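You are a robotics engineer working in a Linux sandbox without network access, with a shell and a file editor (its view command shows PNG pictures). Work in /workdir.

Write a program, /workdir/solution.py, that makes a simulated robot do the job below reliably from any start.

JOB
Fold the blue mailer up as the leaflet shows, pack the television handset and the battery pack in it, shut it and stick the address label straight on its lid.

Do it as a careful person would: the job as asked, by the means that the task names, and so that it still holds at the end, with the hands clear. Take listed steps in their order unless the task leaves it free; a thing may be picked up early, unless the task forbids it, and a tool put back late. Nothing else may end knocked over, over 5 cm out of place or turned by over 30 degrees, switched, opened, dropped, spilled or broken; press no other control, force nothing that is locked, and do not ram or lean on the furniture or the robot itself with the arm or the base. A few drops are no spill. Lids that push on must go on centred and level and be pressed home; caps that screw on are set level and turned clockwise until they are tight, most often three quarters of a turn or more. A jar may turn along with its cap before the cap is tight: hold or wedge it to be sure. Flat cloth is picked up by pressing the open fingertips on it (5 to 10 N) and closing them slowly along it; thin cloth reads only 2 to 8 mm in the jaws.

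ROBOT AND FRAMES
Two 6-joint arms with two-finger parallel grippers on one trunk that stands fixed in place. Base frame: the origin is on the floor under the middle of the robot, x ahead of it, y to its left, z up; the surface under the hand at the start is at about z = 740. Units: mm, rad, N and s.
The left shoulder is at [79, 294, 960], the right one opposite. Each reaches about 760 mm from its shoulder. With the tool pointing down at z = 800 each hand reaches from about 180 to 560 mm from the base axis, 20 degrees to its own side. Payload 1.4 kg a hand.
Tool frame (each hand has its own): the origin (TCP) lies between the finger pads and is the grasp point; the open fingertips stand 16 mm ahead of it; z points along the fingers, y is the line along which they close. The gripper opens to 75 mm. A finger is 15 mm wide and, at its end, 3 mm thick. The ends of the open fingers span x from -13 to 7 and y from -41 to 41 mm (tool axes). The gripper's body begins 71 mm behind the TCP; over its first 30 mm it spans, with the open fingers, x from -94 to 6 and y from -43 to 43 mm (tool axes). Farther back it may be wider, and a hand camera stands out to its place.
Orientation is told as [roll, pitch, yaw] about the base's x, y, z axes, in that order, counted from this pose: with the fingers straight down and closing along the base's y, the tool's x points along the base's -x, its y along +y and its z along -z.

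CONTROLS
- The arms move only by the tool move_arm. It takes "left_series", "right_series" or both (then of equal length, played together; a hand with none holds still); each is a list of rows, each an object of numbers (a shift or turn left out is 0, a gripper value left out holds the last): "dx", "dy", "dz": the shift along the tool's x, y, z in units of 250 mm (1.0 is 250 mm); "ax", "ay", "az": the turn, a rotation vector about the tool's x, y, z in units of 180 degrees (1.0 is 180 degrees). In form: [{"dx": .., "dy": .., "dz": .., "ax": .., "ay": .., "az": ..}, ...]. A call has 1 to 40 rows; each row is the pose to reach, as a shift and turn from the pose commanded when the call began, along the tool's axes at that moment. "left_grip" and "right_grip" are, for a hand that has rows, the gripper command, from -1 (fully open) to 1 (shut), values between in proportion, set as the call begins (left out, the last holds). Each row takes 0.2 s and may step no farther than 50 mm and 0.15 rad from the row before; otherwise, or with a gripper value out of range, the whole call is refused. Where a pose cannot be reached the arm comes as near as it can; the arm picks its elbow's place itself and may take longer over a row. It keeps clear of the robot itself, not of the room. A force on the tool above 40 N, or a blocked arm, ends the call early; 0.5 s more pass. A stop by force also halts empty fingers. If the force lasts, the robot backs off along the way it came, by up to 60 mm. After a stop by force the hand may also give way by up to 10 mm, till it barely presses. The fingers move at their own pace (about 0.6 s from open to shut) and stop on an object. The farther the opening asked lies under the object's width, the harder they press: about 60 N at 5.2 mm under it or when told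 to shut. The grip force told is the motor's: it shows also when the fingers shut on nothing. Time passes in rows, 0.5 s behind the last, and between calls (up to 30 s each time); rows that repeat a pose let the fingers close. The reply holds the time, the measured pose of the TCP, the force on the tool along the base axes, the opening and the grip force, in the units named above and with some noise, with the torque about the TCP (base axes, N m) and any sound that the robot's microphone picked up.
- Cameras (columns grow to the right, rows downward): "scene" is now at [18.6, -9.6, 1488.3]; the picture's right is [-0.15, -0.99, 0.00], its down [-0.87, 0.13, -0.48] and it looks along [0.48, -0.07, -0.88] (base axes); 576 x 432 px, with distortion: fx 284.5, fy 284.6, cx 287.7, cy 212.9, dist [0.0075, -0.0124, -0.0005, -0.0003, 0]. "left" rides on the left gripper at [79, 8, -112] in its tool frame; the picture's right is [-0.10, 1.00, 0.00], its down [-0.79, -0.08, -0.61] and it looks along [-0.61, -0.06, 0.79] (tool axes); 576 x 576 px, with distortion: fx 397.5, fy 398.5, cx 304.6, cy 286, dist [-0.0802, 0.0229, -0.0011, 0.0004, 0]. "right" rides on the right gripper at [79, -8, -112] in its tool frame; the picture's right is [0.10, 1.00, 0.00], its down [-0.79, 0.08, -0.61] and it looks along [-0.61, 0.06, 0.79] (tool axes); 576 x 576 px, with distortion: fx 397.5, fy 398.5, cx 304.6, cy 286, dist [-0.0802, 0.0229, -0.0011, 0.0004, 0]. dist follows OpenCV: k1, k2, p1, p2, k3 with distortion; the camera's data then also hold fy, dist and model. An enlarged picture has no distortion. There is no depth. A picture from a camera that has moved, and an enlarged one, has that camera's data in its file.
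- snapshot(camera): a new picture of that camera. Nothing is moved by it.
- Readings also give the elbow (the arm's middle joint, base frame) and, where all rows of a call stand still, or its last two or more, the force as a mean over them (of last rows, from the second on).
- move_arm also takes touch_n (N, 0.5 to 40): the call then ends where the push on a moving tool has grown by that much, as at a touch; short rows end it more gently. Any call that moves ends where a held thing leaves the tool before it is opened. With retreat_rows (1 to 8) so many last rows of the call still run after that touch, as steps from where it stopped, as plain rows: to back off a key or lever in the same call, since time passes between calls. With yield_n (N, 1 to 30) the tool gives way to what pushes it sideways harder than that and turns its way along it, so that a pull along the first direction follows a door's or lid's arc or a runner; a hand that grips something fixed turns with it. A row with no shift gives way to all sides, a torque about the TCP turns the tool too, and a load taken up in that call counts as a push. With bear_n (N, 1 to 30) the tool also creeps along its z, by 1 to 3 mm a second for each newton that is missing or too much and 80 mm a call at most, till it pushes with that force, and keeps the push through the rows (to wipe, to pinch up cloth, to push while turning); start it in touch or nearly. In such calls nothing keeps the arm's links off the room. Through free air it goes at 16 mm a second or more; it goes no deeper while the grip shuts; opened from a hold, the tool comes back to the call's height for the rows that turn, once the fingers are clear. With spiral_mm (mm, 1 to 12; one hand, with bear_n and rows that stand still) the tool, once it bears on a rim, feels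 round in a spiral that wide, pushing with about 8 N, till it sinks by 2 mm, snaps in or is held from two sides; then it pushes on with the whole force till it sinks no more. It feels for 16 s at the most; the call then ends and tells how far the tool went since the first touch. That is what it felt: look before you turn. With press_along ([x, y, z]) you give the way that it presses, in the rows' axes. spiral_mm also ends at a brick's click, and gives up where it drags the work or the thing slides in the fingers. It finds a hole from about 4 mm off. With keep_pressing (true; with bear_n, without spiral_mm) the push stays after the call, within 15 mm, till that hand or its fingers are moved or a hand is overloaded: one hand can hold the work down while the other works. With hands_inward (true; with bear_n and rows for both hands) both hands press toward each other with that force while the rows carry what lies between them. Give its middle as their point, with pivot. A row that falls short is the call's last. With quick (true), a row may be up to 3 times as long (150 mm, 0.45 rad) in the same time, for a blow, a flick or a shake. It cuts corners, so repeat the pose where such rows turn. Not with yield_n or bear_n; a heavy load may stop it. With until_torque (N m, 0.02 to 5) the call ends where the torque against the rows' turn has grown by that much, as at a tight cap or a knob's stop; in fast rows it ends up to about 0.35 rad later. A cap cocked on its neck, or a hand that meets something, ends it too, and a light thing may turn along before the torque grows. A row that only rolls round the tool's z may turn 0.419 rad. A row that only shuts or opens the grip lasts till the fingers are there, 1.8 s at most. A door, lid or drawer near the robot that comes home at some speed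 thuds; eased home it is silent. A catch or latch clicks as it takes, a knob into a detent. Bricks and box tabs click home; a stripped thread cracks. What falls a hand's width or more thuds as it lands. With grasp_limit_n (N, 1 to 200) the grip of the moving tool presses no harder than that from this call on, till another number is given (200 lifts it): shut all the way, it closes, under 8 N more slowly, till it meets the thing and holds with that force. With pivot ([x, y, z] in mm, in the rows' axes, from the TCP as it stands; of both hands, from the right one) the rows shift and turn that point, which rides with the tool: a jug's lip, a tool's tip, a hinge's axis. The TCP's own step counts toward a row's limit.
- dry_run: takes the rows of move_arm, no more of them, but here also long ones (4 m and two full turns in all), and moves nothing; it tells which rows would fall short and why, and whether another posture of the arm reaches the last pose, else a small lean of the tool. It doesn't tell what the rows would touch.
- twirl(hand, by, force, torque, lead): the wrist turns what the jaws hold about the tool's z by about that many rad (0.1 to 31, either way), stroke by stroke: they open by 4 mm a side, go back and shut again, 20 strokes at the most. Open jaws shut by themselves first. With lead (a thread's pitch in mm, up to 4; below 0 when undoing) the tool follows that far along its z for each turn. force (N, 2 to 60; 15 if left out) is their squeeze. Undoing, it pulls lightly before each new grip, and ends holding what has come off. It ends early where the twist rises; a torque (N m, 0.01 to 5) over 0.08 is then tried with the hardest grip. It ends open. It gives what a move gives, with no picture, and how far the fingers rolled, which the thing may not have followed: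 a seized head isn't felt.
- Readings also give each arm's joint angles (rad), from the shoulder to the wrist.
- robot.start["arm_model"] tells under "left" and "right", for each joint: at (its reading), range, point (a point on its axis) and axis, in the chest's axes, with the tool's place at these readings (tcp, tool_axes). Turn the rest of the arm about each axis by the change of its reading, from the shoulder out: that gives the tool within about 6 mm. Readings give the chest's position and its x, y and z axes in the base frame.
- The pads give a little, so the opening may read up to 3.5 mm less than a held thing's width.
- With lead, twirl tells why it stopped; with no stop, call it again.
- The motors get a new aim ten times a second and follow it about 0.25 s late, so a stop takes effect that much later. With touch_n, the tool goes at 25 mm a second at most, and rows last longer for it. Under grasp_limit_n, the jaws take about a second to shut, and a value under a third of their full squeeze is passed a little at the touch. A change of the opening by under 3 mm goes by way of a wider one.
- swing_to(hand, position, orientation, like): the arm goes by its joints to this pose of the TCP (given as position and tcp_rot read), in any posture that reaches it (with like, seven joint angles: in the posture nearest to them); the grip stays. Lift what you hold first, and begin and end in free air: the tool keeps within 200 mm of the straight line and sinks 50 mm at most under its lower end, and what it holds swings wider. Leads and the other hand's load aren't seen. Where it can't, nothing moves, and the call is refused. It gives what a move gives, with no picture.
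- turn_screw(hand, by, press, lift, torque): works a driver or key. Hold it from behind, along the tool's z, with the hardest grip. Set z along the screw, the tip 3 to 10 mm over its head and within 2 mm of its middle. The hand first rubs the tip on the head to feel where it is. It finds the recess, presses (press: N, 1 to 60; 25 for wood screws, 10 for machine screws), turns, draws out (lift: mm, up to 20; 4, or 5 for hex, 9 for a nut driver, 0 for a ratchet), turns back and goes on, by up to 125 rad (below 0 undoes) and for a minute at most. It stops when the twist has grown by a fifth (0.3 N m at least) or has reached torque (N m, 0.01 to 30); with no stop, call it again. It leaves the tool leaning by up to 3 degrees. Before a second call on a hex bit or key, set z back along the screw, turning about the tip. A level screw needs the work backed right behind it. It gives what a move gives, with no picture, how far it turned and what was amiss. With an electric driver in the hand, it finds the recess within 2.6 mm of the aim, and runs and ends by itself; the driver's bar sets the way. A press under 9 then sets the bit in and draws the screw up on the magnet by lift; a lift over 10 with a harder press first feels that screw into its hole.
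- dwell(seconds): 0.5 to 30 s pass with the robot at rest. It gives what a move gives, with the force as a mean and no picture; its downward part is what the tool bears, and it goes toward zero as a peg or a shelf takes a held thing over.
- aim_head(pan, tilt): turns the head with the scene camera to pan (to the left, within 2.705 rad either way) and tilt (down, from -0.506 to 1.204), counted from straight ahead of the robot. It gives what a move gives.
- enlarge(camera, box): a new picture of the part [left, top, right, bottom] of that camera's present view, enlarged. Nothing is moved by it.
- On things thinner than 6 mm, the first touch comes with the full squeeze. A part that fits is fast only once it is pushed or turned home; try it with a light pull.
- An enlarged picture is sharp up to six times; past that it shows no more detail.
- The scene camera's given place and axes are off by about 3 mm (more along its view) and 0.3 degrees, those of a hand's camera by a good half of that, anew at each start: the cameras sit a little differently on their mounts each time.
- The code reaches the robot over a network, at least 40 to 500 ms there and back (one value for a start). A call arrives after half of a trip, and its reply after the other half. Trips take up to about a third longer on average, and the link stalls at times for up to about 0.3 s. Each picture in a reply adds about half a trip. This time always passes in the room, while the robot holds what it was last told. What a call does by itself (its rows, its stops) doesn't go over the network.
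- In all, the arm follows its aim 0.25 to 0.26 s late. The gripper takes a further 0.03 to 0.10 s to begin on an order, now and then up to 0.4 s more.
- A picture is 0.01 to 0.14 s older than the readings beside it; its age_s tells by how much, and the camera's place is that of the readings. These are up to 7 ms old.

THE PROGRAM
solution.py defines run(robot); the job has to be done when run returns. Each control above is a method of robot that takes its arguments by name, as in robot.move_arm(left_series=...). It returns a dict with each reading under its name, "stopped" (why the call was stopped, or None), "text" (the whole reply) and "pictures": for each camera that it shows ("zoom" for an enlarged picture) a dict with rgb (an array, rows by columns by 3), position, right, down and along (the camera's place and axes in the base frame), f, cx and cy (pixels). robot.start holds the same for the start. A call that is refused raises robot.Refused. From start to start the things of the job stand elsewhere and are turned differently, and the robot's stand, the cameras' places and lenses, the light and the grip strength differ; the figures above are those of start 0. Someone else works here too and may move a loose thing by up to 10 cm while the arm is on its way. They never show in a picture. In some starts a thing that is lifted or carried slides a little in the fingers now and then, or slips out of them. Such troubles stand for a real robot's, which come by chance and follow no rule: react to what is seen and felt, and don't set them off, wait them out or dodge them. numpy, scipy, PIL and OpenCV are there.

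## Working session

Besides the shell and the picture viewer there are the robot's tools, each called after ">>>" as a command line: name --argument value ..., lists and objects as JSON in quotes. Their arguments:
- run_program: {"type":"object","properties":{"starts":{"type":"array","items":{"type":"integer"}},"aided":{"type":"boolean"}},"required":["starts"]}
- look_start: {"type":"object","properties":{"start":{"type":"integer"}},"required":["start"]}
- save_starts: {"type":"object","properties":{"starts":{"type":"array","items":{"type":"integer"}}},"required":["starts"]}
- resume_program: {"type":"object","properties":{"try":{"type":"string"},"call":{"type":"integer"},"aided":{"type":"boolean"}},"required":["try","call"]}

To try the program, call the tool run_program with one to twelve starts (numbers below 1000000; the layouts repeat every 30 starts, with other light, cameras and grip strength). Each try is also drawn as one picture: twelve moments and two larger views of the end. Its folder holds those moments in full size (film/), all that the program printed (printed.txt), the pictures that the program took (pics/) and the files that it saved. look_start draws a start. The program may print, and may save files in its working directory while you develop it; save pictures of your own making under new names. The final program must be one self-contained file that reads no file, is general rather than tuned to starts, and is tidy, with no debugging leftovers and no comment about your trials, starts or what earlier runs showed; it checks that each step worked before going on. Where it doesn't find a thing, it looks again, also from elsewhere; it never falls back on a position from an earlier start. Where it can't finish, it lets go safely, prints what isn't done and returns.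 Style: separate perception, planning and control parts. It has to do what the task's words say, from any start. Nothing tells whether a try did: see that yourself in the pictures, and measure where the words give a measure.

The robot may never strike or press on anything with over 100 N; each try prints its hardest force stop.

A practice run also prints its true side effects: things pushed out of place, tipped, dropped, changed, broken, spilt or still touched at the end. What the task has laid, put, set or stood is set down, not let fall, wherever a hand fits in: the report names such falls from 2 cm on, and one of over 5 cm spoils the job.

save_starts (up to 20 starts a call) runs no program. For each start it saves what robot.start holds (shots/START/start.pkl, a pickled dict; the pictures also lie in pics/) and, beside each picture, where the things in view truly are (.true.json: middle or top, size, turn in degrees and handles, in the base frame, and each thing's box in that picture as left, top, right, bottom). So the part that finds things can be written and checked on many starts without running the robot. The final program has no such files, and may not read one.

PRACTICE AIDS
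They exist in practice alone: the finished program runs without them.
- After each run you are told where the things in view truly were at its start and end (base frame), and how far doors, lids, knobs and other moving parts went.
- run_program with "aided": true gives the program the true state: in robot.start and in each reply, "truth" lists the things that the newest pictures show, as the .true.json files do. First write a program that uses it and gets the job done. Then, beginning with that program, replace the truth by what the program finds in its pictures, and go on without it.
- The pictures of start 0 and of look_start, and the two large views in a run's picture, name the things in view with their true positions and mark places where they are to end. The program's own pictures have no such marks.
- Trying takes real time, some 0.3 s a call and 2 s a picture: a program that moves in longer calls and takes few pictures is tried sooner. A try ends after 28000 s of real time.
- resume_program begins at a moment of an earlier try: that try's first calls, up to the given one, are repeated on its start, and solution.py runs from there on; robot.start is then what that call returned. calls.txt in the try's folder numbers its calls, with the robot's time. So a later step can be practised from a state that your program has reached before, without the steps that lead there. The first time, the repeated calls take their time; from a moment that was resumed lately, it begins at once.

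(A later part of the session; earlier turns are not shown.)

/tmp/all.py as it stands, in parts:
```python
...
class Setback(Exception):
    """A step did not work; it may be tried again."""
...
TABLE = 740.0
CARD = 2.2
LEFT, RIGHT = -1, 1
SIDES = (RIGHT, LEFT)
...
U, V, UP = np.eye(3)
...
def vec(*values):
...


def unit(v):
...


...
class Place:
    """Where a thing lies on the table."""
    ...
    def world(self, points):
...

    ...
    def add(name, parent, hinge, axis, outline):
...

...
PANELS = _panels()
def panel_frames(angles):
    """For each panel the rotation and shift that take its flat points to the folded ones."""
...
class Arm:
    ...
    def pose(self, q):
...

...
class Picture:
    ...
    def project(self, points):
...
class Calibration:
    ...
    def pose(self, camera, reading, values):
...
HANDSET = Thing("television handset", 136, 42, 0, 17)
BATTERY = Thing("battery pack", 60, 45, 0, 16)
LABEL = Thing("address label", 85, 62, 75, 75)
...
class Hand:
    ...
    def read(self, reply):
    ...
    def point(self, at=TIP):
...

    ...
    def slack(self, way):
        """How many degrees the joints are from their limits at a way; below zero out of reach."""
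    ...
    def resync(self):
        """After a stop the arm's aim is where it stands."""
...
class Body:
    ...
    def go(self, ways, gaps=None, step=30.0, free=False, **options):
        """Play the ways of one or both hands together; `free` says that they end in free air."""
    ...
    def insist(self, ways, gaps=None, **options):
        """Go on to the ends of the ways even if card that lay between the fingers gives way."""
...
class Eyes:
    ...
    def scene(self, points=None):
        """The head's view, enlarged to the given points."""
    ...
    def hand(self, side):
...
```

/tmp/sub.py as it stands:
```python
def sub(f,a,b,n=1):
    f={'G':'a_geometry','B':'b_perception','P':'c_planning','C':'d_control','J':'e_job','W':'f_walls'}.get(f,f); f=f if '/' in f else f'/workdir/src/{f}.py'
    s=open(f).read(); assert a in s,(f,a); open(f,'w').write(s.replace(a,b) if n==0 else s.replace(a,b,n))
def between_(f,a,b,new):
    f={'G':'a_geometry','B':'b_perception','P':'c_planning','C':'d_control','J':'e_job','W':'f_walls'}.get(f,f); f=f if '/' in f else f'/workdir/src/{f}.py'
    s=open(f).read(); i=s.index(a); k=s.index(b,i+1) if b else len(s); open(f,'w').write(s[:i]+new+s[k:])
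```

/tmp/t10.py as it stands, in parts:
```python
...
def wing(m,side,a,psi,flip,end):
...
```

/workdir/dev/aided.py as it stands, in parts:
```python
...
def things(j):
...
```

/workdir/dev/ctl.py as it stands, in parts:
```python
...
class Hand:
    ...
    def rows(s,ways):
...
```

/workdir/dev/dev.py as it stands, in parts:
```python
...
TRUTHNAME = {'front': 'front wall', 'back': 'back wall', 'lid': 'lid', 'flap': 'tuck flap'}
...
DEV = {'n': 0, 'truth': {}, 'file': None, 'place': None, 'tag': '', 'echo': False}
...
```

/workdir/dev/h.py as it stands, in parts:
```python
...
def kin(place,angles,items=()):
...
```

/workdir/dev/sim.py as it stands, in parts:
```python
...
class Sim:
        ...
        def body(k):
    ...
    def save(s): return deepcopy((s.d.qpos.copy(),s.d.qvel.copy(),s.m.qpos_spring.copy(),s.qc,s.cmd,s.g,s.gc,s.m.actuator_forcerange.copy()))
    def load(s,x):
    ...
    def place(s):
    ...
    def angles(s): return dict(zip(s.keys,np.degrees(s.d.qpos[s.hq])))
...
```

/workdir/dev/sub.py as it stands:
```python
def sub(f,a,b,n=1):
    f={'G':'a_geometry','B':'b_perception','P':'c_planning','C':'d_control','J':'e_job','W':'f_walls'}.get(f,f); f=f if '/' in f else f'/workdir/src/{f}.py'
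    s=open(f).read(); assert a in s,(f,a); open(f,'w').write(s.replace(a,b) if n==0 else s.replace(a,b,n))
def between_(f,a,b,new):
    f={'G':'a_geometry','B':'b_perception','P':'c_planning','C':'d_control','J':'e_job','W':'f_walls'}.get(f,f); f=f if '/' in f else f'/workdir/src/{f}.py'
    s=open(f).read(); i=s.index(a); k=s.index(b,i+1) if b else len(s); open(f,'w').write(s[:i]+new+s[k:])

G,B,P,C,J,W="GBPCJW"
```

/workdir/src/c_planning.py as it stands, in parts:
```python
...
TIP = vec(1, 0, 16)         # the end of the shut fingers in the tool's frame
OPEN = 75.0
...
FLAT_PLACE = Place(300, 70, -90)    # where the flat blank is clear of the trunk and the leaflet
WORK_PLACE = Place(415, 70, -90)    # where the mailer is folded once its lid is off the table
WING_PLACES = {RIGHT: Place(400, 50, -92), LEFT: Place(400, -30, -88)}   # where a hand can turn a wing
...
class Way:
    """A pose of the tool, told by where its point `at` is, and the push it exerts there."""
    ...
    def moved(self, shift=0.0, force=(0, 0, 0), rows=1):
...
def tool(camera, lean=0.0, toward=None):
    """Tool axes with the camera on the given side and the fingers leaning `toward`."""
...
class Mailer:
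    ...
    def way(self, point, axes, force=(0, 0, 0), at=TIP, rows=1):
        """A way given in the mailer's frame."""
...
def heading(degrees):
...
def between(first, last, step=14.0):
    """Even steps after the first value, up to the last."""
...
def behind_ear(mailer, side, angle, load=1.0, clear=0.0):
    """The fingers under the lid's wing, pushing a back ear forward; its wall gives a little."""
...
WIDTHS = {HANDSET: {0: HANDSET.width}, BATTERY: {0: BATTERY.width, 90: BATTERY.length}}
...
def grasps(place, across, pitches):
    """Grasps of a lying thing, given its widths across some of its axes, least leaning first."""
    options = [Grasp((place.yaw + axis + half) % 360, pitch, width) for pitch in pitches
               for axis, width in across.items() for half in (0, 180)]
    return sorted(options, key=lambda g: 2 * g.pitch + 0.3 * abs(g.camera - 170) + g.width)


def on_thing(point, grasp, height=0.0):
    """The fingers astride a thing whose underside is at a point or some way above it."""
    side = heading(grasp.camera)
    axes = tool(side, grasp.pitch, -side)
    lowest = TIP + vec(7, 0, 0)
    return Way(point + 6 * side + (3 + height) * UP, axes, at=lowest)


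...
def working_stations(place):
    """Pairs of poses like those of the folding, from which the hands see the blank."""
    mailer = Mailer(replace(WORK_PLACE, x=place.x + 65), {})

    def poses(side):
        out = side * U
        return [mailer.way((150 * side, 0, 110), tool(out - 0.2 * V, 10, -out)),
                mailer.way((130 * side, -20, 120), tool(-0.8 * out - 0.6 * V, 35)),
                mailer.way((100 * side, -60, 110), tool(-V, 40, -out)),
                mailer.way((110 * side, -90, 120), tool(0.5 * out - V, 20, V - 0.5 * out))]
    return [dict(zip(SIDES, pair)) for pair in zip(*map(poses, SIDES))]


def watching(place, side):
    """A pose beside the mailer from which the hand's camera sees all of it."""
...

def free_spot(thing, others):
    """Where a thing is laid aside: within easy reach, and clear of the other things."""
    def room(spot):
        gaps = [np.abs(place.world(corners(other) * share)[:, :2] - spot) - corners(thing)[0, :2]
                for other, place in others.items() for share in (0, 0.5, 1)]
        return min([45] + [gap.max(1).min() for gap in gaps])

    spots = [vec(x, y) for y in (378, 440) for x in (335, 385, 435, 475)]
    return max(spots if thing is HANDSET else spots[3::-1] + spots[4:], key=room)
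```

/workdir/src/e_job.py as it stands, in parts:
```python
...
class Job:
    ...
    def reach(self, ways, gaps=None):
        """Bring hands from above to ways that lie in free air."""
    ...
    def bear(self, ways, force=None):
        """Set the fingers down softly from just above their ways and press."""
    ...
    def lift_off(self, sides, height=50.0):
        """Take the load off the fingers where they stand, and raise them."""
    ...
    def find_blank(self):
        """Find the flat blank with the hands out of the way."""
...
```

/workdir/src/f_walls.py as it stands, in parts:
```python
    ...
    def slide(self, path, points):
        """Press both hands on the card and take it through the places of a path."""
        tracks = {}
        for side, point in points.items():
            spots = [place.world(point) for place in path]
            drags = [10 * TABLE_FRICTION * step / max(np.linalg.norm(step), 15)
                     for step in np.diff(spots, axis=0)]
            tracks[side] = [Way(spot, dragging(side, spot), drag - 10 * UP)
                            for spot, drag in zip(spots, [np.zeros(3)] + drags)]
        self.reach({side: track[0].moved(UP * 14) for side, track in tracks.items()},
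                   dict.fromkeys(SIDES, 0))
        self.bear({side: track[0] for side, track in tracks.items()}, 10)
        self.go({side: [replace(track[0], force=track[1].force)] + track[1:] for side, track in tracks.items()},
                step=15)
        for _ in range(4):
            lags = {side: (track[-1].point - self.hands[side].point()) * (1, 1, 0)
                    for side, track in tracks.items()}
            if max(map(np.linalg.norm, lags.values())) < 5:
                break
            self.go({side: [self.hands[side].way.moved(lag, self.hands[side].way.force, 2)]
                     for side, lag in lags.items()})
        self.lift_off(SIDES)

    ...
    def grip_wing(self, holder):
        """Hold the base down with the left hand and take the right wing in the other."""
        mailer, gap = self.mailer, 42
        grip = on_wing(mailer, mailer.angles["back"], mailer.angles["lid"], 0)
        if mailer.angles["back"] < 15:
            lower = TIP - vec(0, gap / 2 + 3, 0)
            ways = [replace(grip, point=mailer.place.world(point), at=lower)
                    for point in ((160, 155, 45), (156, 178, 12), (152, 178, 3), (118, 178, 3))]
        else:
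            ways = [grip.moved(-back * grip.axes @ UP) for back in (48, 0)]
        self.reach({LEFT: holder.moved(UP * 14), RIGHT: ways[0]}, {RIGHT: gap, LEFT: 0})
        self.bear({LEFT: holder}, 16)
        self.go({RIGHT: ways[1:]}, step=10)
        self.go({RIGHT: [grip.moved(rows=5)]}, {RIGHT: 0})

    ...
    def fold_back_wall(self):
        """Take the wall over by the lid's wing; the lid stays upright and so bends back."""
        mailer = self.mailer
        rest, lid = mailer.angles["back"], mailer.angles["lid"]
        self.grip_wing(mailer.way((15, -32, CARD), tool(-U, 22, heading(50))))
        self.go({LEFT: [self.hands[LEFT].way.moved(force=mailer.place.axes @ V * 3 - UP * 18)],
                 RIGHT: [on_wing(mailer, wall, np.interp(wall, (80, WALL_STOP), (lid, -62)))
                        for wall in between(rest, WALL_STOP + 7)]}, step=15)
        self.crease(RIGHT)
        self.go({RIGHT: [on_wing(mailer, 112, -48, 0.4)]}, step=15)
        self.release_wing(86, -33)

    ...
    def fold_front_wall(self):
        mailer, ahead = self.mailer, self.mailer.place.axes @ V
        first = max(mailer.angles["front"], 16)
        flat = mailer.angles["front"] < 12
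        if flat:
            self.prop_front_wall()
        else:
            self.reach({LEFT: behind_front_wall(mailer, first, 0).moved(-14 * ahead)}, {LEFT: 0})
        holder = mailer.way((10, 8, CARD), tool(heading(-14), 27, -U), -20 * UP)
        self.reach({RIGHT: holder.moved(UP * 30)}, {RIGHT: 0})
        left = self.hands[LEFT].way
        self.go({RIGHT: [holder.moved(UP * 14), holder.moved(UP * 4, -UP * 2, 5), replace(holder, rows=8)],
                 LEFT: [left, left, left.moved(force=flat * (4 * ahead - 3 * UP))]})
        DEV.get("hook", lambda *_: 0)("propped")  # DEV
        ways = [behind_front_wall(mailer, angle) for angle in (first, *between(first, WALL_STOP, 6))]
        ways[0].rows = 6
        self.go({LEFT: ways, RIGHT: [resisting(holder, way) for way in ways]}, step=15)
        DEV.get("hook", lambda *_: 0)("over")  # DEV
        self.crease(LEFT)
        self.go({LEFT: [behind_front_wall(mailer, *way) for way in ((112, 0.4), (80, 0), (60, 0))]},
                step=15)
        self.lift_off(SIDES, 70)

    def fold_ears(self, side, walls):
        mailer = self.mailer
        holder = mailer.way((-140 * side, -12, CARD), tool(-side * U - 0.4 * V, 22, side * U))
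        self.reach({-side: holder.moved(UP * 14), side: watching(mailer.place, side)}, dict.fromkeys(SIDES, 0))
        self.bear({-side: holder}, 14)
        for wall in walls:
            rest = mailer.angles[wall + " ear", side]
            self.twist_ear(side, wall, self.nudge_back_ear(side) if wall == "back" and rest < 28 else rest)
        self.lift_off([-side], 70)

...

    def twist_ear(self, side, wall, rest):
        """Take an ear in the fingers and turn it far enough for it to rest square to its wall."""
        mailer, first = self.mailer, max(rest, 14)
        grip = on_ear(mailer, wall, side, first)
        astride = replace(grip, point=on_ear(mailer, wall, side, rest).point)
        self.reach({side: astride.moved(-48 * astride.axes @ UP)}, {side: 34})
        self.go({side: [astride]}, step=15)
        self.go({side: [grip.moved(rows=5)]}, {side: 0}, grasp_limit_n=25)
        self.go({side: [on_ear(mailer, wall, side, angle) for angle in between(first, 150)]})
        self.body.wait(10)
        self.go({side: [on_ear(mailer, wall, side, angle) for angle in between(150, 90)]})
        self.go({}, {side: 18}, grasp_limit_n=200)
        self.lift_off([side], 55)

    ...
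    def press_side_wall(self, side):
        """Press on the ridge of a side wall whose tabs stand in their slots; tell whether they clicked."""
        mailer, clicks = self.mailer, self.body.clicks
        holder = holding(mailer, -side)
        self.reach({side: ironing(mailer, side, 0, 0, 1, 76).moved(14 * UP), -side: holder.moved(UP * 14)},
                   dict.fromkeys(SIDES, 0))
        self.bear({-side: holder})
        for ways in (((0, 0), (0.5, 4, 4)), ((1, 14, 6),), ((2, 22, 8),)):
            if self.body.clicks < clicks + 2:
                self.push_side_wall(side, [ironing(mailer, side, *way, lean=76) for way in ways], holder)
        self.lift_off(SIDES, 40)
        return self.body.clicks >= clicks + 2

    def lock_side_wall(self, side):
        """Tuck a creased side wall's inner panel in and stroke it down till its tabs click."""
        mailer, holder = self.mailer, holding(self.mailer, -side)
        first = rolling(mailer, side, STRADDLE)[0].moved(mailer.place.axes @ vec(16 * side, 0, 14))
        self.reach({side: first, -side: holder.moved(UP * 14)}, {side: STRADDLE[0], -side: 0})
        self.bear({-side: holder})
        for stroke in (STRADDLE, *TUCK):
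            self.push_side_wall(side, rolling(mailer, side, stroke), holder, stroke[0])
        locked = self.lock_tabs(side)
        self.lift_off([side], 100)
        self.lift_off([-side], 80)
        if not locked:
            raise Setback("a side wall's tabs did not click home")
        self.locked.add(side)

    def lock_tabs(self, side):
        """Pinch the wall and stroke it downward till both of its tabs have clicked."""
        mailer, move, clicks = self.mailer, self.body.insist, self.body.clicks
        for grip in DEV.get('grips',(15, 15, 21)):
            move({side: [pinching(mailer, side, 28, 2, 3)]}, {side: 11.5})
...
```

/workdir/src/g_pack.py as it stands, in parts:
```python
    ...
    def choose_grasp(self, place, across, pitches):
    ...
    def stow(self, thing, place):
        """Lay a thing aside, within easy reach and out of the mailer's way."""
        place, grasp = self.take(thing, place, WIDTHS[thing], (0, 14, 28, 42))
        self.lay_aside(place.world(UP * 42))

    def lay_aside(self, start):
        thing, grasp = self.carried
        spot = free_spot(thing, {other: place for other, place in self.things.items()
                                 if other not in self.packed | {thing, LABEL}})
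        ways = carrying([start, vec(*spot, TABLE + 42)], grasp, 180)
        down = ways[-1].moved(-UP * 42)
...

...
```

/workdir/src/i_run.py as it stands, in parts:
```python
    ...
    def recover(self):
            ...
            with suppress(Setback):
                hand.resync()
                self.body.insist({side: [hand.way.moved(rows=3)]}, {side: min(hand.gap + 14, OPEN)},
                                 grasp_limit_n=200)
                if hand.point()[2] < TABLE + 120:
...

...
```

```bash
cd /workdir; cat src/b_perception.py src/b_things.py; sed -n 1,112p src/a_geometry.py
```

```text
# ======================================================================================
# Perception: pictures, the flat blank and the calibration of the hands against it
# ======================================================================================

CARD_TINT = 0.75            # log(blue / red) of the card, over that of the table


class Picture:
    """A picture with its camera's lens and place, and its colours measured against the table's."""

    def __init__(self, data):
        self.rgb = cv2.GaussianBlur(data["rgb"].astype(np.float32), (0, 0), 0.7)
        self.position = vec(*data["position"])
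        self.axes = Rotation.from_matrix(
            np.column_stack([data["right"], data["down"], data["along"]])).as_matrix()
        self.focal = vec(data["f"], data.get("fy", data["f"]))
        self.centre = vec(data["cx"], data["cy"])
        self.distortion = data.get("dist", np.zeros(5))
        self.size = vec(*self.rgb.shape[1::-1])
        self.reading = None
        red, green, blue = np.log(self.rgb + 6).transpose(2, 0, 1)
        layers = np.dstack([blue - red, 2 * green - red - blue, self.rgb.sum(2)])
        table = self._table_colour(layers)
        self.blue = (layers[..., 0] - table[0]) / CARD_TINT
        self.green = layers[..., 1] - table[1]
        self.light = layers[..., 2] / table[2]

    def _table_colour(self, layers):
        """The colour that the greener of the plain pixels on the table top have."""
        x, y = np.mgrid[270:640:4.0, -560:460:4.0]
        seen = self.sample(layers, self.project(np.stack([x, y, x * 0 + TABLE], -1))).reshape(-1, 3)
        plain = seen[(np.abs(seen[:, 0]) < 0.3) & (seen[:, 2] > 150) & (seen[:, 1] > 0.05)]
        if len(plain) < 30:
            return vec(0, 0.14, np.percentile(layers[..., 2], 80))
        return np.median(plain[plain[:, 1] >= np.percentile(plain[:, 1], 25)], 0)

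    def moved(self, change):
        """The same picture with its camera shifted and turned (mm, rad)."""
        other = copy(self)
        other.position = self.position + change[:3]
        other.axes = rotation(change[3:]) @ self.axes
        return other

    def project(self, points):
        local = (points - self.position) @ self.axes
        flat = np.clip(local[..., :2] / np.maximum(local[..., 2:], 1), -1.3, 1.3)
        k1, k2, p1, p2, k3 = self.distortion
        x, y = flat[..., 0], flat[..., 1]
        r2 = x * x + y * y
        gain = 1 + r2 * (k1 + r2 * (k2 + r2 * k3))
        bent = np.stack([x * gain + 2 * p1 * x * y + p2 * (r2 + 2 * x * x),
                         y * gain + 2 * p2 * x * y + p1 * (r2 + 2 * y * y)], -1)
        return bent * self.focal + self.centre

    def sample(self, layer, pixels):
        """A layer's values at pixels; not a number outside the picture."""
        pixels = pixels.astype(np.float32)
        return cv2.remap(layer, pixels[..., 0], pixels[..., 1], cv2.INTER_LINEAR,
                         borderMode=cv2.BORDER_CONSTANT, borderValue=np.nan)


class TopView:
    """A picture laid out on a level plane: rows run along x and columns along y."""

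    def __init__(self, picture, height, cell, low=(100, -680), high=(860, 680)):
        self.low, self.cell = vec(*low), cell
        x, y = np.meshgrid(np.arange(low[0], high[0], cell), np.arange(low[1], high[1], cell),
                           indexing="ij")
        self.points = np.stack([x, y, np.full(x.shape, TABLE + height)], -1)
        pixels = picture.project(self.points)
        self.blue, self.green, self.light = (
            picture.sample(layer, pixels) for layer in (picture.blue, picture.green, picture.light))
        self.card = self.blue > 0.5
        self.table = (np.abs(self.blue) < 0.2) & (self.green > -0.08) & (self.light > 0.5)


def blank_mask(yaw, cell, radius):
    """The flat blank turned by a yaw, on a square grid round the middle of its base."""
    mask = np.zeros((2 * radius + 1,) * 2, np.uint8)
    for panel in PANELS.values():
        corners = (panel.outline @ turn(UP, yaw).T)[:, 1::-1] / cell + radius
        cv2.fillPoly(mask, [np.round(corners * 16).astype(np.int32)], 1, shift=4)
    return mask


def match_blank(picture, near=None):
    """A coarse place of the flat blank, anywhere or near a given one; None if there is none."""
    cell, radius = 5.0, 62
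    view = TopView(picture, CARD, cell)
    evidence = np.pad(view.card.astype(np.float32) - view.table, radius)
    allowed = np.ones(view.card.shape, bool)
    yaws = np.arange(-180, 180, 3.0)
    if near:
        allowed = np.linalg.norm(view.points - near.origin, axis=-1) < 70
        yaws = near.yaw + np.arange(-12, 13, 3.0)
    best, place = 0.0, None
    for yaw in yaws:
        mask = blank_mask(yaw, cell, radius).astype(np.float32)
        template = 3 * mask - 2 * cv2.dilate(mask, np.ones((7, 7)))
        score = cv2.matchTemplate(evidence, template, cv2.TM_CCORR) * allowed / mask.sum()
        if score.max() > best:
            best, place = score.max(), Place(*view.points.reshape(-1, 3)[score.argmax(), :2], yaw)
    return place if best > (0.15 if near else 0.6) else None


def _rim():
    """Points along the flat blank's outer edge, and the directions away from the card."""
    mask = cv2.morphologyEx(blank_mask(0, 1.0, 300), cv2.MORPH_CLOSE, np.ones((7, 7)))
    points, normals = [], []
    for panel in PANELS.values():
        for a, b in zip(panel.outline, np.roll(panel.outline, -1, 0)):
            count = int(np.linalg.norm(b - a) / 6)
            normal = np.cross(unit(b - a), UP)
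            for point in (a + (b - a) * (i + 0.5) / count for i in range(count)):
                u, v = (point + 5 * normal)[:2].round().astype(int) + 300
                at_tab = abs(point[0]) > 224 and 15 < abs(point[1]) < 41
                at_notch = abs(point[0]) < 12 and point[1] < 0
                if not (mask[u, v] or at_tab or at_notch):
                    points.append(point)
                    normals.append(normal)
    return np.array(points), np.array(normals)


RIM_POINTS, RIM_NORMALS = _rim()


def find_rim(picture, place, reach):
    """Where the picture steps from card to table, across the rim and within `reach` px of it."""
    points = place.world(RIM_POINTS)
    pixels = picture.project(points)
    normals = unit(picture.project(place.world(RIM_POINTS + RIM_NORMALS)) - pixels + 1e-9)
    steps = np.arange(-reach - 4, reach + 4.1, 0.5)
    lines = pixels[:, None] + steps[:, None] * normals[:, None]
    blue, light = picture.sample(picture.blue, lines), picture.sample(picture.light, lines)
    valid = (blue[:, :-16] > 0.6) & (blue[:, 16:] < 0.35) & (light[:, 16:] > 0.55)
    fall = np.where(valid, blue[:, 6:-10] - blue[:, 10:-6], 0)
    found = fall.max(1) > 0.2
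    near_peak = np.abs(np.arange(fall.shape[1]) - fall.argmax(1)[:, None]) <= 3
    weights = (np.maximum(fall, 0) * near_peak)[found]
    shifts = weights @ steps[8:-8] / weights.sum(1)
    return points[found], pixels[found] + shifts[:, None] * normals[found], normals[found]


def fit_blank(picture, place):
    """The place of the flat blank, refined from a coarse one; None if it does not fit."""
    for reach in (14, 7, 3):
        points, targets, normals = find_rim(picture, place, reach)
        if len(points) < 60:
            return None
        local = place.local(points)
        fit = least_squares(
            lambda p: ((picture.project(Place(*p).world(local)) - targets) * normals).sum(1),
            vec(place.x, place.y, place.yaw), loss="soft_l1", f_scale=1.0)
        place = Place(*fit.x)
    return place


Sighting = namedtuple("Sighting", "place position axes spread")


def sight_blank(picture, guess):
    """The camera's pose against the flat blank, as if that lay exactly at the guess."""
    coarse = match_blank(picture, guess)
    if coarse is None:
        return None
    twist = np.radians(guess.yaw - coarse.yaw) * UP
    change = np.r_[guess.world(coarse.local(picture.position)) - picture.position, twist]
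    scale = vec(1, 1, 1, 0.004, 0.004, 0.004)

    def misfit(trial):
        off = ((picture.moved(trial).project(points) - targets) * normals).sum(1)
        return np.r_[off, trial / scale / 40]

    for reach in (30, 18, 10, 5, 3):
        points, targets, normals = find_rim(picture.moved(change), guess, reach)
        if len(points) < 30:
            return None
        fit = least_squares(misfit, change, loss="soft_l1" if reach > 10 else "cauchy",
                            f_scale=max(0.7, reach / 8), x_scale=scale)
        change = fit.x
    if np.median(np.abs(fit.fun)) > 0.8:
        return None
    seen = picture.moved(change)
    return Sighting(guess, seen.position, seen.axes, 2 * np.linalg.inv(fit.jac.T @ fit.jac))


class Calibration:
    """How far the joints and the cameras' mounts are off, from sightings of the flat blank."""
    SCENE = 0
    MOUNT = {SCENE: slice(0, 6), RIGHT: slice(6, 12), LEFT: slice(12, 18)}
    JOINTS = {RIGHT: slice(18, 24), LEFT: slice(24, 30)}
    PRIOR = np.r_[2.5, 2.5, 4, [0.004] * 3, [1.2, 1.2, 1.8, 0.002, 0.002, 0.002] * 2,
                  [0.015, 0.015, 0.015, 0.06, 0.06, 0.06] * 2]
    NOISE = {SCENE: vec(0.3, 0.3, 0.3, 3e-4, 3e-4, 3e-4),
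             RIGHT: vec(1, 1, 1, 0.005, 0.005, 0.005), LEFT: vec(1, 1, 1, 0.005, 0.005, 0.005)}

    def __init__(self, hands, pictures):
        self.hands = hands
        self.mounts = {}
        for side, hand in hands.items():
            picture = Picture(pictures[hand.name])
            self.mounts[side] = (hand.read_axes.T @ (picture.position - hand.read_tcp),
                                 hand.read_axes.T @ picture.axes)
        self.values = np.zeros(30)
        self.places = []
        self.sightings = []

    def reading(self, camera, picture):
        """What the robot says of a camera's pose: the pose itself, or its arm's joints."""
        if camera == self.SCENE:
            return picture.position, picture.axes
        (shift, mount), hand = self.mounts[camera], self.hands[camera]
        axes = picture.axes @ mount.T
        return hand.arm.solve(picture.position - axes @ shift, axes, hand.joints)[0]

    def pose(self, camera, reading, values):
        if camera == self.SCENE:
            position, axes = reading
        else:
            tcp, tool_axes = self.hands[camera].arm.pose(reading + values[self.JOINTS[camera]])
            shift, mount = self.mounts[camera]
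            position, axes = tcp + tool_axes @ shift, tool_axes @ mount
        error = values[self.MOUNT[camera]]
        return position + axes @ error[:3], axes @ rotation(error[3:])

    def picture(self, camera, data):
        """A picture with its camera's pose corrected."""
        picture = Picture(data)
        picture.reading = self.reading(camera, picture)
        picture.position, picture.axes = self.pose(camera, picture.reading, self.values)
        return picture

    def learn(self, place, pictures):
        """Take in pictures of the blank lying near one place; tell how many each camera gave."""
        counts = dict.fromkeys(self.MOUNT, 0)
        for camera, picture in pictures:
            sighting = sight_blank(picture, place)
            if sighting:
                spread = sighting.spread + np.diag(self.NOISE[camera] ** 2)
                whiten = np.linalg.inv(np.linalg.cholesky(spread))
                self.sightings.append((len(self.places), camera, picture.reading, sighting, whiten))
                counts[camera] += 1
        self.places.append(vec(place.x, place.y, place.yaw))
        fit = least_squares(self._misfit, np.r_[self.values, np.ravel(self.places)],
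                            loss="soft_l1", f_scale=2.0,
                            x_scale=np.r_[self.PRIOR, np.ones(3 * len(self.places))])
        self.values, self.places = fit.x[:30], list(fit.x[30:].reshape(-1, 3))
        for side, hand in self.hands.items():
            hand.recalibrate(self.values[self.JOINTS[side]])
        log("calibration", counts, np.degrees(self.values[18:]), self.values[:18] / self.PRIOR[:18], "rms", np.sqrt((fit.fun[:-30 - 3 * len(self.places)].reshape(-1, 6) ** 2).mean(1)), self.places)  # DEV
        return counts

    def _misfit(self, unknowns):
        values, places, rows = unknowns[:30], unknowns[30:].reshape(-1, 3), []
        for index, camera, reading, seen, whiten in self.sightings:
            place = Place(*places[index])
            position, axes = self.pose(camera, reading, values)
            back = seen.place.axes @ place.axes.T
            rows.append(whiten @ np.r_[seen.place.world(place.local(position)) - seen.position,
                                       rotvec(back @ axes @ seen.axes.T)])
        return np.r_[np.ravel(rows), values / self.PRIOR, np.ravel(places - self.places) / 30]


# ======================================================================================
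# Perception: the loose things
# ======================================================================================

Thing = namedtuple("Thing", "name length width bottom top")
HANDSET = Thing("television handset", 136, 42, 0, 17)
BATTERY = Thing("battery pack", 60, 45, 0, 16)
LABEL = Thing("address label", 85, 62, 75, 75)
FEEDER = Thing("label feeder", 122, 122, 0, 75)


def corners(thing, margin=0.0):
    """A thing's corners in its own frame, whose x runs along its length."""
    x, y = thing.length / 2 + margin, thing.width / 2 + margin
    return np.array([(a * x, b * y, z) for z in (thing.top, thing.bottom)
                     for a, b in ((1, 1), (-1, 1), (-1, -1), (1, -1))], float)


def feeder_of(label):
    """The feeder's place from that of the label, whose x points to its free end."""
    return Place(*label.world(-40 * U)[:2], label.yaw)


def ramp(values, zero, one):
    return np.clip((values - zero) / (one - zero), 0, 1)


def outline_layer(picture, thing):
    """For each pixel, from 0 to 1, how far it may belong to the thing."""
    if thing is LABEL:
        return (ramp(picture.light - 2.5 * picture.green, 1.3, 1.55)
                * ramp(np.abs(picture.blue), 0.55, 0.35))
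    foreign = [ramp(picture.green, -0.04, -0.11), ramp(picture.light, 0.6, 0.35),
               ramp(picture.blue, -0.25, -0.6)]
    return np.max(foreign, 0) * ramp(picture.blue, 0.45, 0.25)


def looks_like(picture, thing, place):
    """Whether the print and the surroundings at a place are those of the thing."""
    def share(mask, margin=-3.0, shift=0.0):
        face = place.world(corners(thing, margin)[:4] + shift * U)
        total, area = cover(mask.astype(np.float32), picture.project(face))
        return total / max(area, 1)

    if thing is BATTERY:
        return share((picture.green > 0.3) & (picture.blue < -0.6)) > 0.5
    if thing is HANDSET:
        red = (picture.green < -0.3) & (picture.blue < -0.3)
        keys = picture.light > 1.2 * cv2.blur(picture.light, (15, 15))
        return 0.002 < share(red) < 0.1 and share(keys) > 0.03
    dark = (picture.light < 0.8) & (picture.blue < 0.5)
    return 0.02 < share(picture.light < 1.15) < 0.5 and share(dark, 20) - share(dark) / 3 > 0.3


def cover(layer, polygon):
    """The sum of a layer over a convex polygon, and the polygon's area."""
    low = np.clip(np.floor(polygon.min(0)).astype(int) - 1, 0, None)
    patch = layer[low[1]:max(int(polygon[:, 1].max()) + 3, 0),
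                  low[0]:max(int(polygon[:, 0].max()) + 3, 0)]
    if patch.size == 0:
        return 0.0, 0.0
    fine = np.zeros(np.array(patch.shape) * 4, np.uint8)
    hull = cv2.convexHull(np.round(((polygon - low) * 4 + 1.5) * 16).astype(np.int32))
    cv2.fillConvexPoly(fine, hull, 255, shift=4)
    mask = cv2.resize(fine, patch.shape[::-1], interpolation=cv2.INTER_AREA) / 255
    return (mask * patch).sum(), mask.sum()


def climb(score, start, steps, rounds=5):
    """Maximise a score by trying steps along each unknown, halving them round by round."""
    best, value = np.array(start, float), score(start)
    for size in 0.5 ** np.arange(rounds):
        for _ in range(8):
            before = value
            for move in np.vstack([steps, -steps]) * size:
                trial = score(best + move)
                if trial > value:
                    best, value = best + move, trial
            if value == before:
                break
    return best, value


def find_thing(picture, thing, near=None):
    """Where a thing lies (its yaw is that of its length, up to a half turn), or None."""
    layer = outline_layer(picture, thing)
    scale = picture.focal[0] / np.linalg.norm(picture.position - vec(400, 0, TABLE))
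    layer = np.maximum(layer, _small_holes(layer, (50 * scale) ** 2))

    def score(p):
        total, area = cover(layer, picture.project(Place(*p).world(corners(thing))))
        return total - area / 2

    for guess in _candidates(picture, thing, layer, near):
        place = Place(*climb(score, guess, np.diag([4.0, 4.0, 4.0]))[0])
        outline = picture.project(place.world(corners(thing)))
        total, area = cover(layer, outline)
        wide_total, wide_area = cover(layer, picture.project(place.world(corners(thing, 10))))
        shown = area / cv2.contourArea(cv2.convexHull(outline.astype(np.float32)))
        whole = shown > (0.55 if near else 0.95) and total > 0.82 * area
        alone = wide_total - total < 0.4 * (wide_area - area)
        if DEV.get("v"): print("   cand", thing.name, guess, whole, round(total / max(area, 1), 2), round((wide_total - total) / max(wide_area - area, 1), 2), looks_like(picture, thing, place))  # DEV
        if whole and alone and looks_like(picture, thing, place):
            return replace(place, yaw=180 + wrap(place.yaw, 180))
    return None


def _small_holes(layer, largest):
    labels, _ = ndimage.label(layer < 0.5)
    holes = (np.bincount(labels.ravel()) < largest)[labels] & (labels > 0)
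    return cv2.dilate(holes.astype(np.float32), np.ones((3, 3)))


def _candidates(picture, thing, layer, near):
    """The few places where a patch of about the thing's shape stands out best."""
    cell, radius = 4.0, 24
    view = TopView(picture, thing.top, cell)
    layer = np.nan_to_num(picture.sample(layer, picture.project(view.points)), nan=0.6)
    layer = np.pad(layer, radius, constant_values=0.6)
    grid = np.stack(np.mgrid[-radius:radius + 1, -radius:radius + 1], -1) * cell
    yaws, scores = np.arange(0, 180, 10.0), []
    for yaw in yaws:
        beyond = (np.abs(grid @ turn(UP, yaw)[:2, :2]) - corners(thing)[0, :2]).max(-1)
        inner, ring = beyond < 0, (beyond > 8) & (beyond < 24)
        template = (inner / inner.sum() - ring / ring.sum()).astype(np.float32)
        scores.append(cv2.matchTemplate(layer, template, cv2.TM_CCORR))
    best, turns = np.max(scores, 0), yaws[np.argmax(scores, 0)]
    if near:
        best[np.linalg.norm(view.points - near.origin, axis=-1) > 170] = 0
    best[view.points[..., 0] > (620 if thing is LABEL else 780)] = 0
    for _ in range(6):
        index = np.unravel_index(best.argmax(), best.shape)
        if best[index] < 0.45:
            return
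        yield vec(*view.points[index][:2], turns[index])
        best[np.linalg.norm(view.points - view.points[index], axis=-1) < 50] = 0


def hindrances(picture):
    """A grid, with its origin and cell, of what the sliding blank should keep clear of."""
    view = TopView(picture, 0, 2.5)
    foreign = ~(view.table | view.card) & (view.points[..., 0] > 275)
    foreign |= view.points[..., 0] < 165
    rows, columns = foreign.shape
    return foreign.reshape(rows // 4, 4, columns // 4, 4).mean((1, 3)) > 0.7, view.low, 10.0
"""Fold the blue mailer, pack the handset and the battery pack, shut it and label it.

Lengths are in mm, forces in N and angles in degrees unless a name says otherwise.
The mailer's frame has u along its long side (to the right when the lid points away
from the robot), v toward the lid and w up from the table.
"""
import re
from collections import Counter, namedtuple
from contextlib import suppress
from copy import copy
from dataclasses import dataclass, field, replace
from functools import partial

import cv2
import numpy as np
from scipy import ndimage, sparse
from scipy.optimize import least_squares
from scipy.sparse.csgraph import dijkstra
from scipy.spatial.transform import Rotation


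class Setback(Exception):
    """A step did not work; it may be tried again."""


class Slip(Setback):
    """What the fingers held has left them."""


# ======================================================================================
# Geometry: frames, the mailer's panels and the arms
# ======================================================================================

TABLE = 740.0
CARD = 2.2
LEFT, RIGHT = -1, 1
SIDES = (RIGHT, LEFT)
HAND_NAME = {LEFT: "left", RIGHT: "right"}
U, V, UP = np.eye(3)
TOOL_DOWN = np.diag([-1.0, 1.0, -1.0])


def vec(*values):
    return np.array(values, float)


def unit(v):
    return v / np.linalg.norm(v, axis=-1, keepdims=True)


def rotation(rotvec):
    """Rotation matrix of a rotation vector in rad."""
    angle = np.sqrt(np.dot(rotvec, rotvec))
    if angle < 1e-12:
        return np.eye(3)
    x, y, z = np.asarray(rotvec) / angle
    cross = np.array([[0, -z, y], [z, 0, -x], [-y, x, 0]])
    return np.eye(3) + np.sin(angle) * cross + (1 - np.cos(angle)) * cross @ cross


def rotvec(matrix):
    return Rotation.from_matrix(matrix).as_rotvec()


def turn(axis, degrees):
    return rotation(np.radians(degrees) * axis)


def cos(degrees):
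    return np.cos(np.radians(degrees))


def sin(degrees):
    return np.sin(np.radians(degrees))


def wrap(degrees, period=360.0):
    return (degrees + period / 2) % period - period / 2


@dataclass
class Place:
    """Where a thing lies on the table."""
    x: float
    y: float
    yaw: float

    @property
    def axes(self):
        return turn(UP, self.yaw)

    @property
    def origin(self):
        return vec(self.x, self.y, TABLE)

    def world(self, points):
        return np.asarray(points, float) @ self.axes.T + self.origin

    def local(self, points):
        return (points - self.origin) @ self.axes

    def distance(self, other):
        return np.hypot(self.x - other.x, self.y - other.y)


Panel = namedtuple("Panel", "parent hinge axis outline")


def _panels():
    """The blank's panels, parents first, with their outlines as it lies flat."""
    panels = {}
```

```bash
cd /workdir; cat > /tmp/e3.py <<'E'
exec(open('/workdir/dev/sub.py').read())
I='/workdir/src/i_run.py'; K='/workdir/src/g_pack.py'
sub(W,"for grip in DEV.get('grips',(15, 15, 21)):","for grip in (11, 15, 21):")
sub(W,'''        self.lift_off(SIDES, 40)
        return self.body.clicks >= clicks + 2
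''','''        self.lift_off(SIDES, 40)
''')
sub(W,"in their slots; tell whether they clicked.","in their slots, till they click.")
sub(W,'''        locked = self.lock_tabs(side)
        self.lift_off([side], 100)
        self.lift_off([-side], 80)
        if not locked:
            raise Setback("a side wall's tabs did not click home")
        self.locked.add(side)
''','''        self.lock_tabs(side)
        self.lift_off([side], 100)
        self.lift_off([-side], 80)
''')
sub(W,'''                break
        return self.body.clicks >= clicks + 2
''','''                break
''')
sub(W,"for _ in range(8):\n            self.find_blank()","for _ in range(14):\n            self.find_blank()")
sub(W,'''            lags = {side: (track[-1].point - self.hands[side].point()) * (1, 1, 0)
                    for side, track in tracks.items()}
''','''            lags = {side: (track[-1].point - self.hands[side].point()) * (1, 1, 0)
                    for side, track in tracks.items()}
            span = unit(tracks[RIGHT][-1].point - tracks[LEFT][-1].point)
            stretch = (lags[RIGHT] - lags[LEFT]) @ span * span / 2
            lags = {side: lag - side * stretch for side, lag in lags.items()}
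''')
sub(W,"self.bear({LEFT: holder}, 16)","self.bear({LEFT: holder}, 15)")
sub(W,"mailer.place.axes @ V * 3 - UP * 18)","mailer.place.axes @ V * 3 - UP * 16)")
sub(W,"tool(heading(-14), 27, -U), -20 * UP)","tool(heading(-14), 27, -U), -18 * UP)")
between_(W,"    def fold_ears(self, side, walls):","    def twist_ear(",'''    def hold_for_ears(self, side):
        """Hold the far side wall down, and make the other hand ready for the ears of its side."""
        mailer = self.mailer
        holder = mailer.way((-140 * side, -12, CARD), tool(-side * U - 0.4 * V, 22, side * U))
        self.reach({-side: holder.moved(UP * 14), side: watching(mailer.place, side)}, dict.fromkeys(SIDES, 0))
        self.bear({-side: holder}, 14)

    def nudge_back_ear(self, side):
        """Push a back ear out from under the wing."""
        mailer = self.mailer
        rest, outward = mailer.angles["back ear", side], mailer.place.axes @ U * side
        start = behind_ear(mailer, side, rest, 0, 13)
        self.hold_for_ears(side)
        self.reach({side: start.moved(40 * outward)})
        self.go({side: [start] + [behind_ear(mailer, side, a) for a in between(rest, 92)]}, step=12)
        self.go({side: [self.hands[side].way.moved(force=self.hands[side].way.force, rows=4),
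                        behind_ear(mailer, side, 60, 0), behind_ear(mailer, side, 40, 0).moved(35 * outward)]})
        self.lift_off(SIDES, 70)

    def fold_ears(self, side, walls):
        self.hold_for_ears(side)
        for wall in walls:
            self.twist_ear(side, wall)
        self.lift_off([-side], 70)

''')
sub(W,"def twist_ear(self, side, wall, rest):","def twist_ear(self, side, wall):")
sub(W,"        mailer, first = self.mailer, max(rest, 14)\n","        mailer, rest = self.mailer, self.mailer.angles[wall + \" ear\", side]\n        first = max(rest, 14)\n")
sub(P,"WORK_PLACE = Place(415, 70, -90)","WORK_PLACE = Place(407, 70, -90)")
sub(P,"mailer = Mailer(replace(WORK_PLACE, x=place.x + 65), {})","mailer = Mailer(replace(WORK_PLACE, x=place.x + 65), {})")
sub(P,"key=lambda g: 2 * g.pitch +","key=lambda g: 2 * abs(g.pitch) +")
sub(P,'''    lowest = TIP + vec(7, 0, 0)
    return Way(point + 6 * side + (3 + height) * UP, axes, at=lowest)''','''    lowest = 7 if grasp.pitch >= 0 else -9
    return Way(point + (lowest - 1) * side + (3 + height) * UP, axes, at=TIP + lowest * U)''')
sub(K,"(0, 14, 28, 42))","(0, 14, -14, 28, -26, 42))")
sub(I,'''                hand.resync()
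                self.body.insist({side: [hand.way.moved(rows=3)]}, {side: min(hand.gap + 14, OPEN)},
                                 grasp_limit_n=200)''','''                unloaded = Way(hand.point(), hand.pose()[1], rows=3)
                self.body.insist({side: [unloaded]}, {side: min(hand.gap + 14, OPEN)}, grasp_limit_n=200)''')
E
python3 /tmp/e3.py; cat > /tmp/g1.py <<'E'
exec(open('/workdir/dev/h.py').read())
sim,j=kin(Place(300,70,-90),{})
for thing in (HANDSET,BATTERY):
  print(thing.name)
  for x in (200,220,240,260,300,520,580,640):
    o=f'{x}: '
    for y in (60,190,300,420,520):
        r=''
        for yaw in range(0,180,30):
            g=j.choose_grasp(Place(x,y,yaw),WIDTHS[thing],(0,14,-14,28,-26,42))
            if g is None: r+='.'; continue
            ok=all(j.hands[LEFT].slack(on_thing(vec(a,b,TABLE),g._replace(camera=180)))>3 for a,b in((335,378),(475,378),(385,440)))
            r+={0:'0',14:'1',28:'2',42:'3',-14:'a',-26:'b'}[g.pitch] if ok else '!'
        o+=r+'  '
    print(o)
E
python3 /tmp/g1.py; python3 - <<'E'
import json,glob
for n in ('television handset','battery pack'):
    P=[t['centre'][:2] for f in sorted(glob.glob('/workdir/shots/*/pics/*scene.true.json')) for t in json.load(open(f))['things'] if t['name']==n]
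    print(n,[(round(x),round(y)) for x,y in P])
E
```

```text
television handset
200: aa...a  aa...a  aa...a  aa...a  aa...a  
220: aaa.aa  aaa.aa  aaa.aa  aaa.aa  aaa.aa  
240: aa000a  aa000a  aa000a  aa000a  aa000a  
260: a00000  a00000  a00000  a00000  a00000  
300: 000000  000000  000000  000000  000000  
520: 110111  000000  000000  000000  111000  
580: 22.a22  110011  111011  111001  211a.1  
640: !...!!  22!.!2  22!.!2  22!..2  !!!..!  
battery pack
200: aaaaaa  aaaaaa  aaaaaa  aaaaaa  aaaaaa  
220: aaaaaa  aaaaaa  aaaaaa  aaaaaa  aaaaaa  
240: a0000a  a0000a  a0000a  a0000a  a0000a  
260: a00000  a00000  a00000  a00000  a00000  
300: 000000  000000  000000  000000  000000  
520: 110111  000000  000000  000000  100000  
580: 222a22  110011  111011  111001  211a11  
640: !!!!!!  222222  222222  222222  !!!!!!  
television handset [(396, 305), (296, 227), (292, 161), (308, 177), (392, 389), (407, 414), (350, 249), (454, 353), (487, 359), (393, 498), (426, 359), (586, 404), (390, 417), (328, 278), (252, 123), (547, 149), (347, 368), (358, 300), (320, 468), (372, 304)]
battery pack [(649, 237), (430, 250), (402, 254), (457, 99), (561, 272), (373, 268), (458, 133), (337, 358), (279, 207), (385, 361), (645, 282), (577, 236), (581, 280), (427, 212), (431, 110), (434, 173), (528, 411), (279, 124), (576, 234), (513, 99)]
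```

```bash
cd /workdir; cat > /tmp/e4.py <<'E'
exec(open('/workdir/dev/sub.py').read())
K='/workdir/src/g_pack.py'
sub(P,'''def free_spot(thing, others):
    """Where a thing is laid aside: within easy reach, and clear of the other things."""
    def room(spot):
''','''def free_spot(thing, others, reachable):
    """Where a thing is laid aside: within easy reach, and clear of the other things."""
    def room(spot):
''')
sub(P,"return min([45] + [gap.max(1).min() for gap in gaps])","return reachable(vec(*spot, TABLE)), min([45] + [gap.max(1).min() for gap in gaps])")
sub(K,'''        spot = free_spot(thing, {other: place for other, place in self.things.items()
                                 if other not in self.packed | {thing, LABEL}})
''','''        others = {other: place for other, place in self.things.items()
                  if other not in self.packed | {thing, LABEL}}
        spot = free_spot(thing, others,
                         lambda point: self.hands[LEFT].slack(on_thing(point, grasp._replace(camera=180))) > 3)
''')
sub(K,"(0, 14, -14, 28, -26, 42))","(0, 14, -14, 28, -26, 42, 54))")
E
python3 /tmp/e4.py; cat dev/ld.py; ls runs/08[23]*/look_*.pkl | wc -l; for d in runs/08[23]*; do echo $d $(ls $d/look_*.pkl 2>/dev/null| wc -l); done; grep "^##" runs/083_start17/log.txt | cut -c1-170
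```

```text
exec(open('/workdir/dev/h.py').read())
import pickle,glob
def load(f):
    d=pickle.load(open(f,'rb')); P=[]
    for p in d['pictures']:
        q=Picture(dict(p['data'],rgb=cv2.imdecode(p['png'],1))); q.position,q.axes=p['position'],p['axes']; P.append(q)
    return d,P
121
runs/082_start13 9
runs/082_start18 11
runs/082_start4 0
runs/082_start7 10
runs/083_start11 0
runs/083_start17 21
runs/083_start18 20
runs/083_start2 15
runs/083_start4 22
runs/083_start7 13
## box(293,70,-93,t0) Rw=28
## box(293,70,-93,t0) B=44? Rw=28
## box(379,78,-91,t0) B=44? Rw=28?
## box(394,76,-90,t0) B=44? Rw=28?
## box(395,77,-90,t0) B=80? L=-31? Rbe=-8 Rw=21 Lbe=-8
## box(396,77,-90,t0) F=82? B=72? L=-32? Rbe=-8 Rw=21 Lbe=-8
## box(395,80,-91,t0) F=73? B=82? L=-34? Rbe=-13 Rw=21 Lbe=-13
## box(395,80,-91,t0) F=82? B=82? L=-34? Rbe=-13 Rw=21 Lbe=-13
## box(393,82,-90,t0) F=82? B=86? L=-33? Rbe=-13 Rw=21 Lfe=89 Lbe=87?
## box(366,83,-101,t0) F=82? B=88? L=-35? Rfe=89 Rbe=2 Rw=97 Lfe=89 Lbe=87
## box(388,77,-94,t0) F=82? B=88? L=-35? Rfe=89 Rbe=2 Rw=90 Lfe=89 Lbe=87
## box(391,77,-93,t0) F=82? B=88? L=-35? Rfe=90 Rbe=2 Rw=90 Lfe=89 Lbe=87
## box(391,77,-93,t0) F=82? B=82? L=-35? Rfe=89 Rbe=88 Rw=78 Lfe=89 Lbe=87
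## box(401,79,-92,t0) F=81? B=79? L=-34? Rfe=89 Rbe=88 Rw=78 Ro=51 Rt=34 Ri=72 Lfe=84 Lbe=87
## box(401,79,-92,t0) F=82? B=80? L=-34? Rfe=89 Rbe=86 Rw=78 Ro=52 Rt=39 Ri=72 Lfe=84 Lbe=87
## box(401,80,-92,t0) F=80? B=79? L=-34? Rfe=89 Rbe=86 Rw=78 Ro=52 Rt=39 Ri=72 Lfe=80 Lbe=86
## box(401,80,-92,t0) F=78? B=78? L=-34? Rfe=88 Rbe=88 Rw=78 Ro=53 Rt=37 Ri=72 Lfe=80 Lbe=86
## box(401,80,-92,t0) F=76? B=76? L=-34? Rfe=88 Rbe=88 Rw=78 Ro=54 Rt=37 Ri=72 Lfe=80 Lbe=86
## box(402,80,-92,t0) F=68? B=76? L=-34? Rfe=89 Rbe=88 Rw=81 Ro=53 Rt=39 Ri=72 Lfe=80 Lbe=86
## box(403,80,-92,t0) F=67? B=76? L=-34? Rfe=90 Rbe=88 Rw=81 Ro=53 Rt=39 Ri=72 Lfe=80 Lbe=86
## box(403,80,-92,t0) F=67? B=76? L=-34? Rfe=90 Rbe=88 Rw=82 Ro=52 Rt=39 Ri=72 Lfe=80 Lbe=86
```

```bash
cd /workdir; cat >> dev/ld.py <<'E'
def truth_of(d):
    T=d['truth']; t=T['blue mailer']; b=d['bias'] or (0,0,0)
    A={k:T.get('blue mailer '+n,{'now':0.0})['now'] for k,n in TRUTHNAME.items()}
    fresh={k for k,n in TRUTHNAME.items() if T.get('blue mailer '+n,{}).get('n',-1)>d['n0']}
    return Place(t['centre'][0]+b[0],t['centre'][1]+b[1],t['yaw']+b[2]),A,fresh
def overlay(p,place,A,col=(255,255,0),im=None):
    im=np.clip(p.rgb,0,255).astype(np.uint8).copy() if im is None else im; F=panel_frames(A)
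    for k,q in PANELS.items():
        px=p.project(place.world(q.outline@F[k][0].T+F[k][1])); cv2.polylines(im,[np.round(px*16).astype(np.int32)],True,col,1,cv2.LINE_AA,4)
    return im
def sheet(rows,h=400,out='/workdir/pics/s.png'):
    R=[np.hstack([cv2.resize(i,(int(i.shape[1]*h/i.shape[0]),h),interpolation=cv2.INTER_AREA) for i in r]) for r in rows]; w=max(r.shape[1] for r in R)
    Image.fromarray(np.vstack([np.pad(r,((0,0),(0,w-r.shape[1]),(0,0))) for r in R])).save(out)
E
cat > /tmp/v1.py <<'E'
exec(open('/workdir/dev/ld.py').read())
F=sorted(glob.glob('/workdir/runs/083_start17/look_*.pkl')); rows=[]
for i in (1,8,13):
    d,P=load(F[i]); pl,A,fr=truth_of(d); print([p.size for p in P])
    rows.append([np.clip(p.rgb,0,255).astype(np.uint8) for p in P])
sheet(rows,480)
E
python3 /tmp/v1.py
```

```text
[array([576., 435.]), array([576., 576.]), array([576., 576.])]
[array([576., 435.]), array([576., 576.]), array([576., 576.])]
[array([576., 435.]), array([576., 576.]), array([576., 576.])]
```

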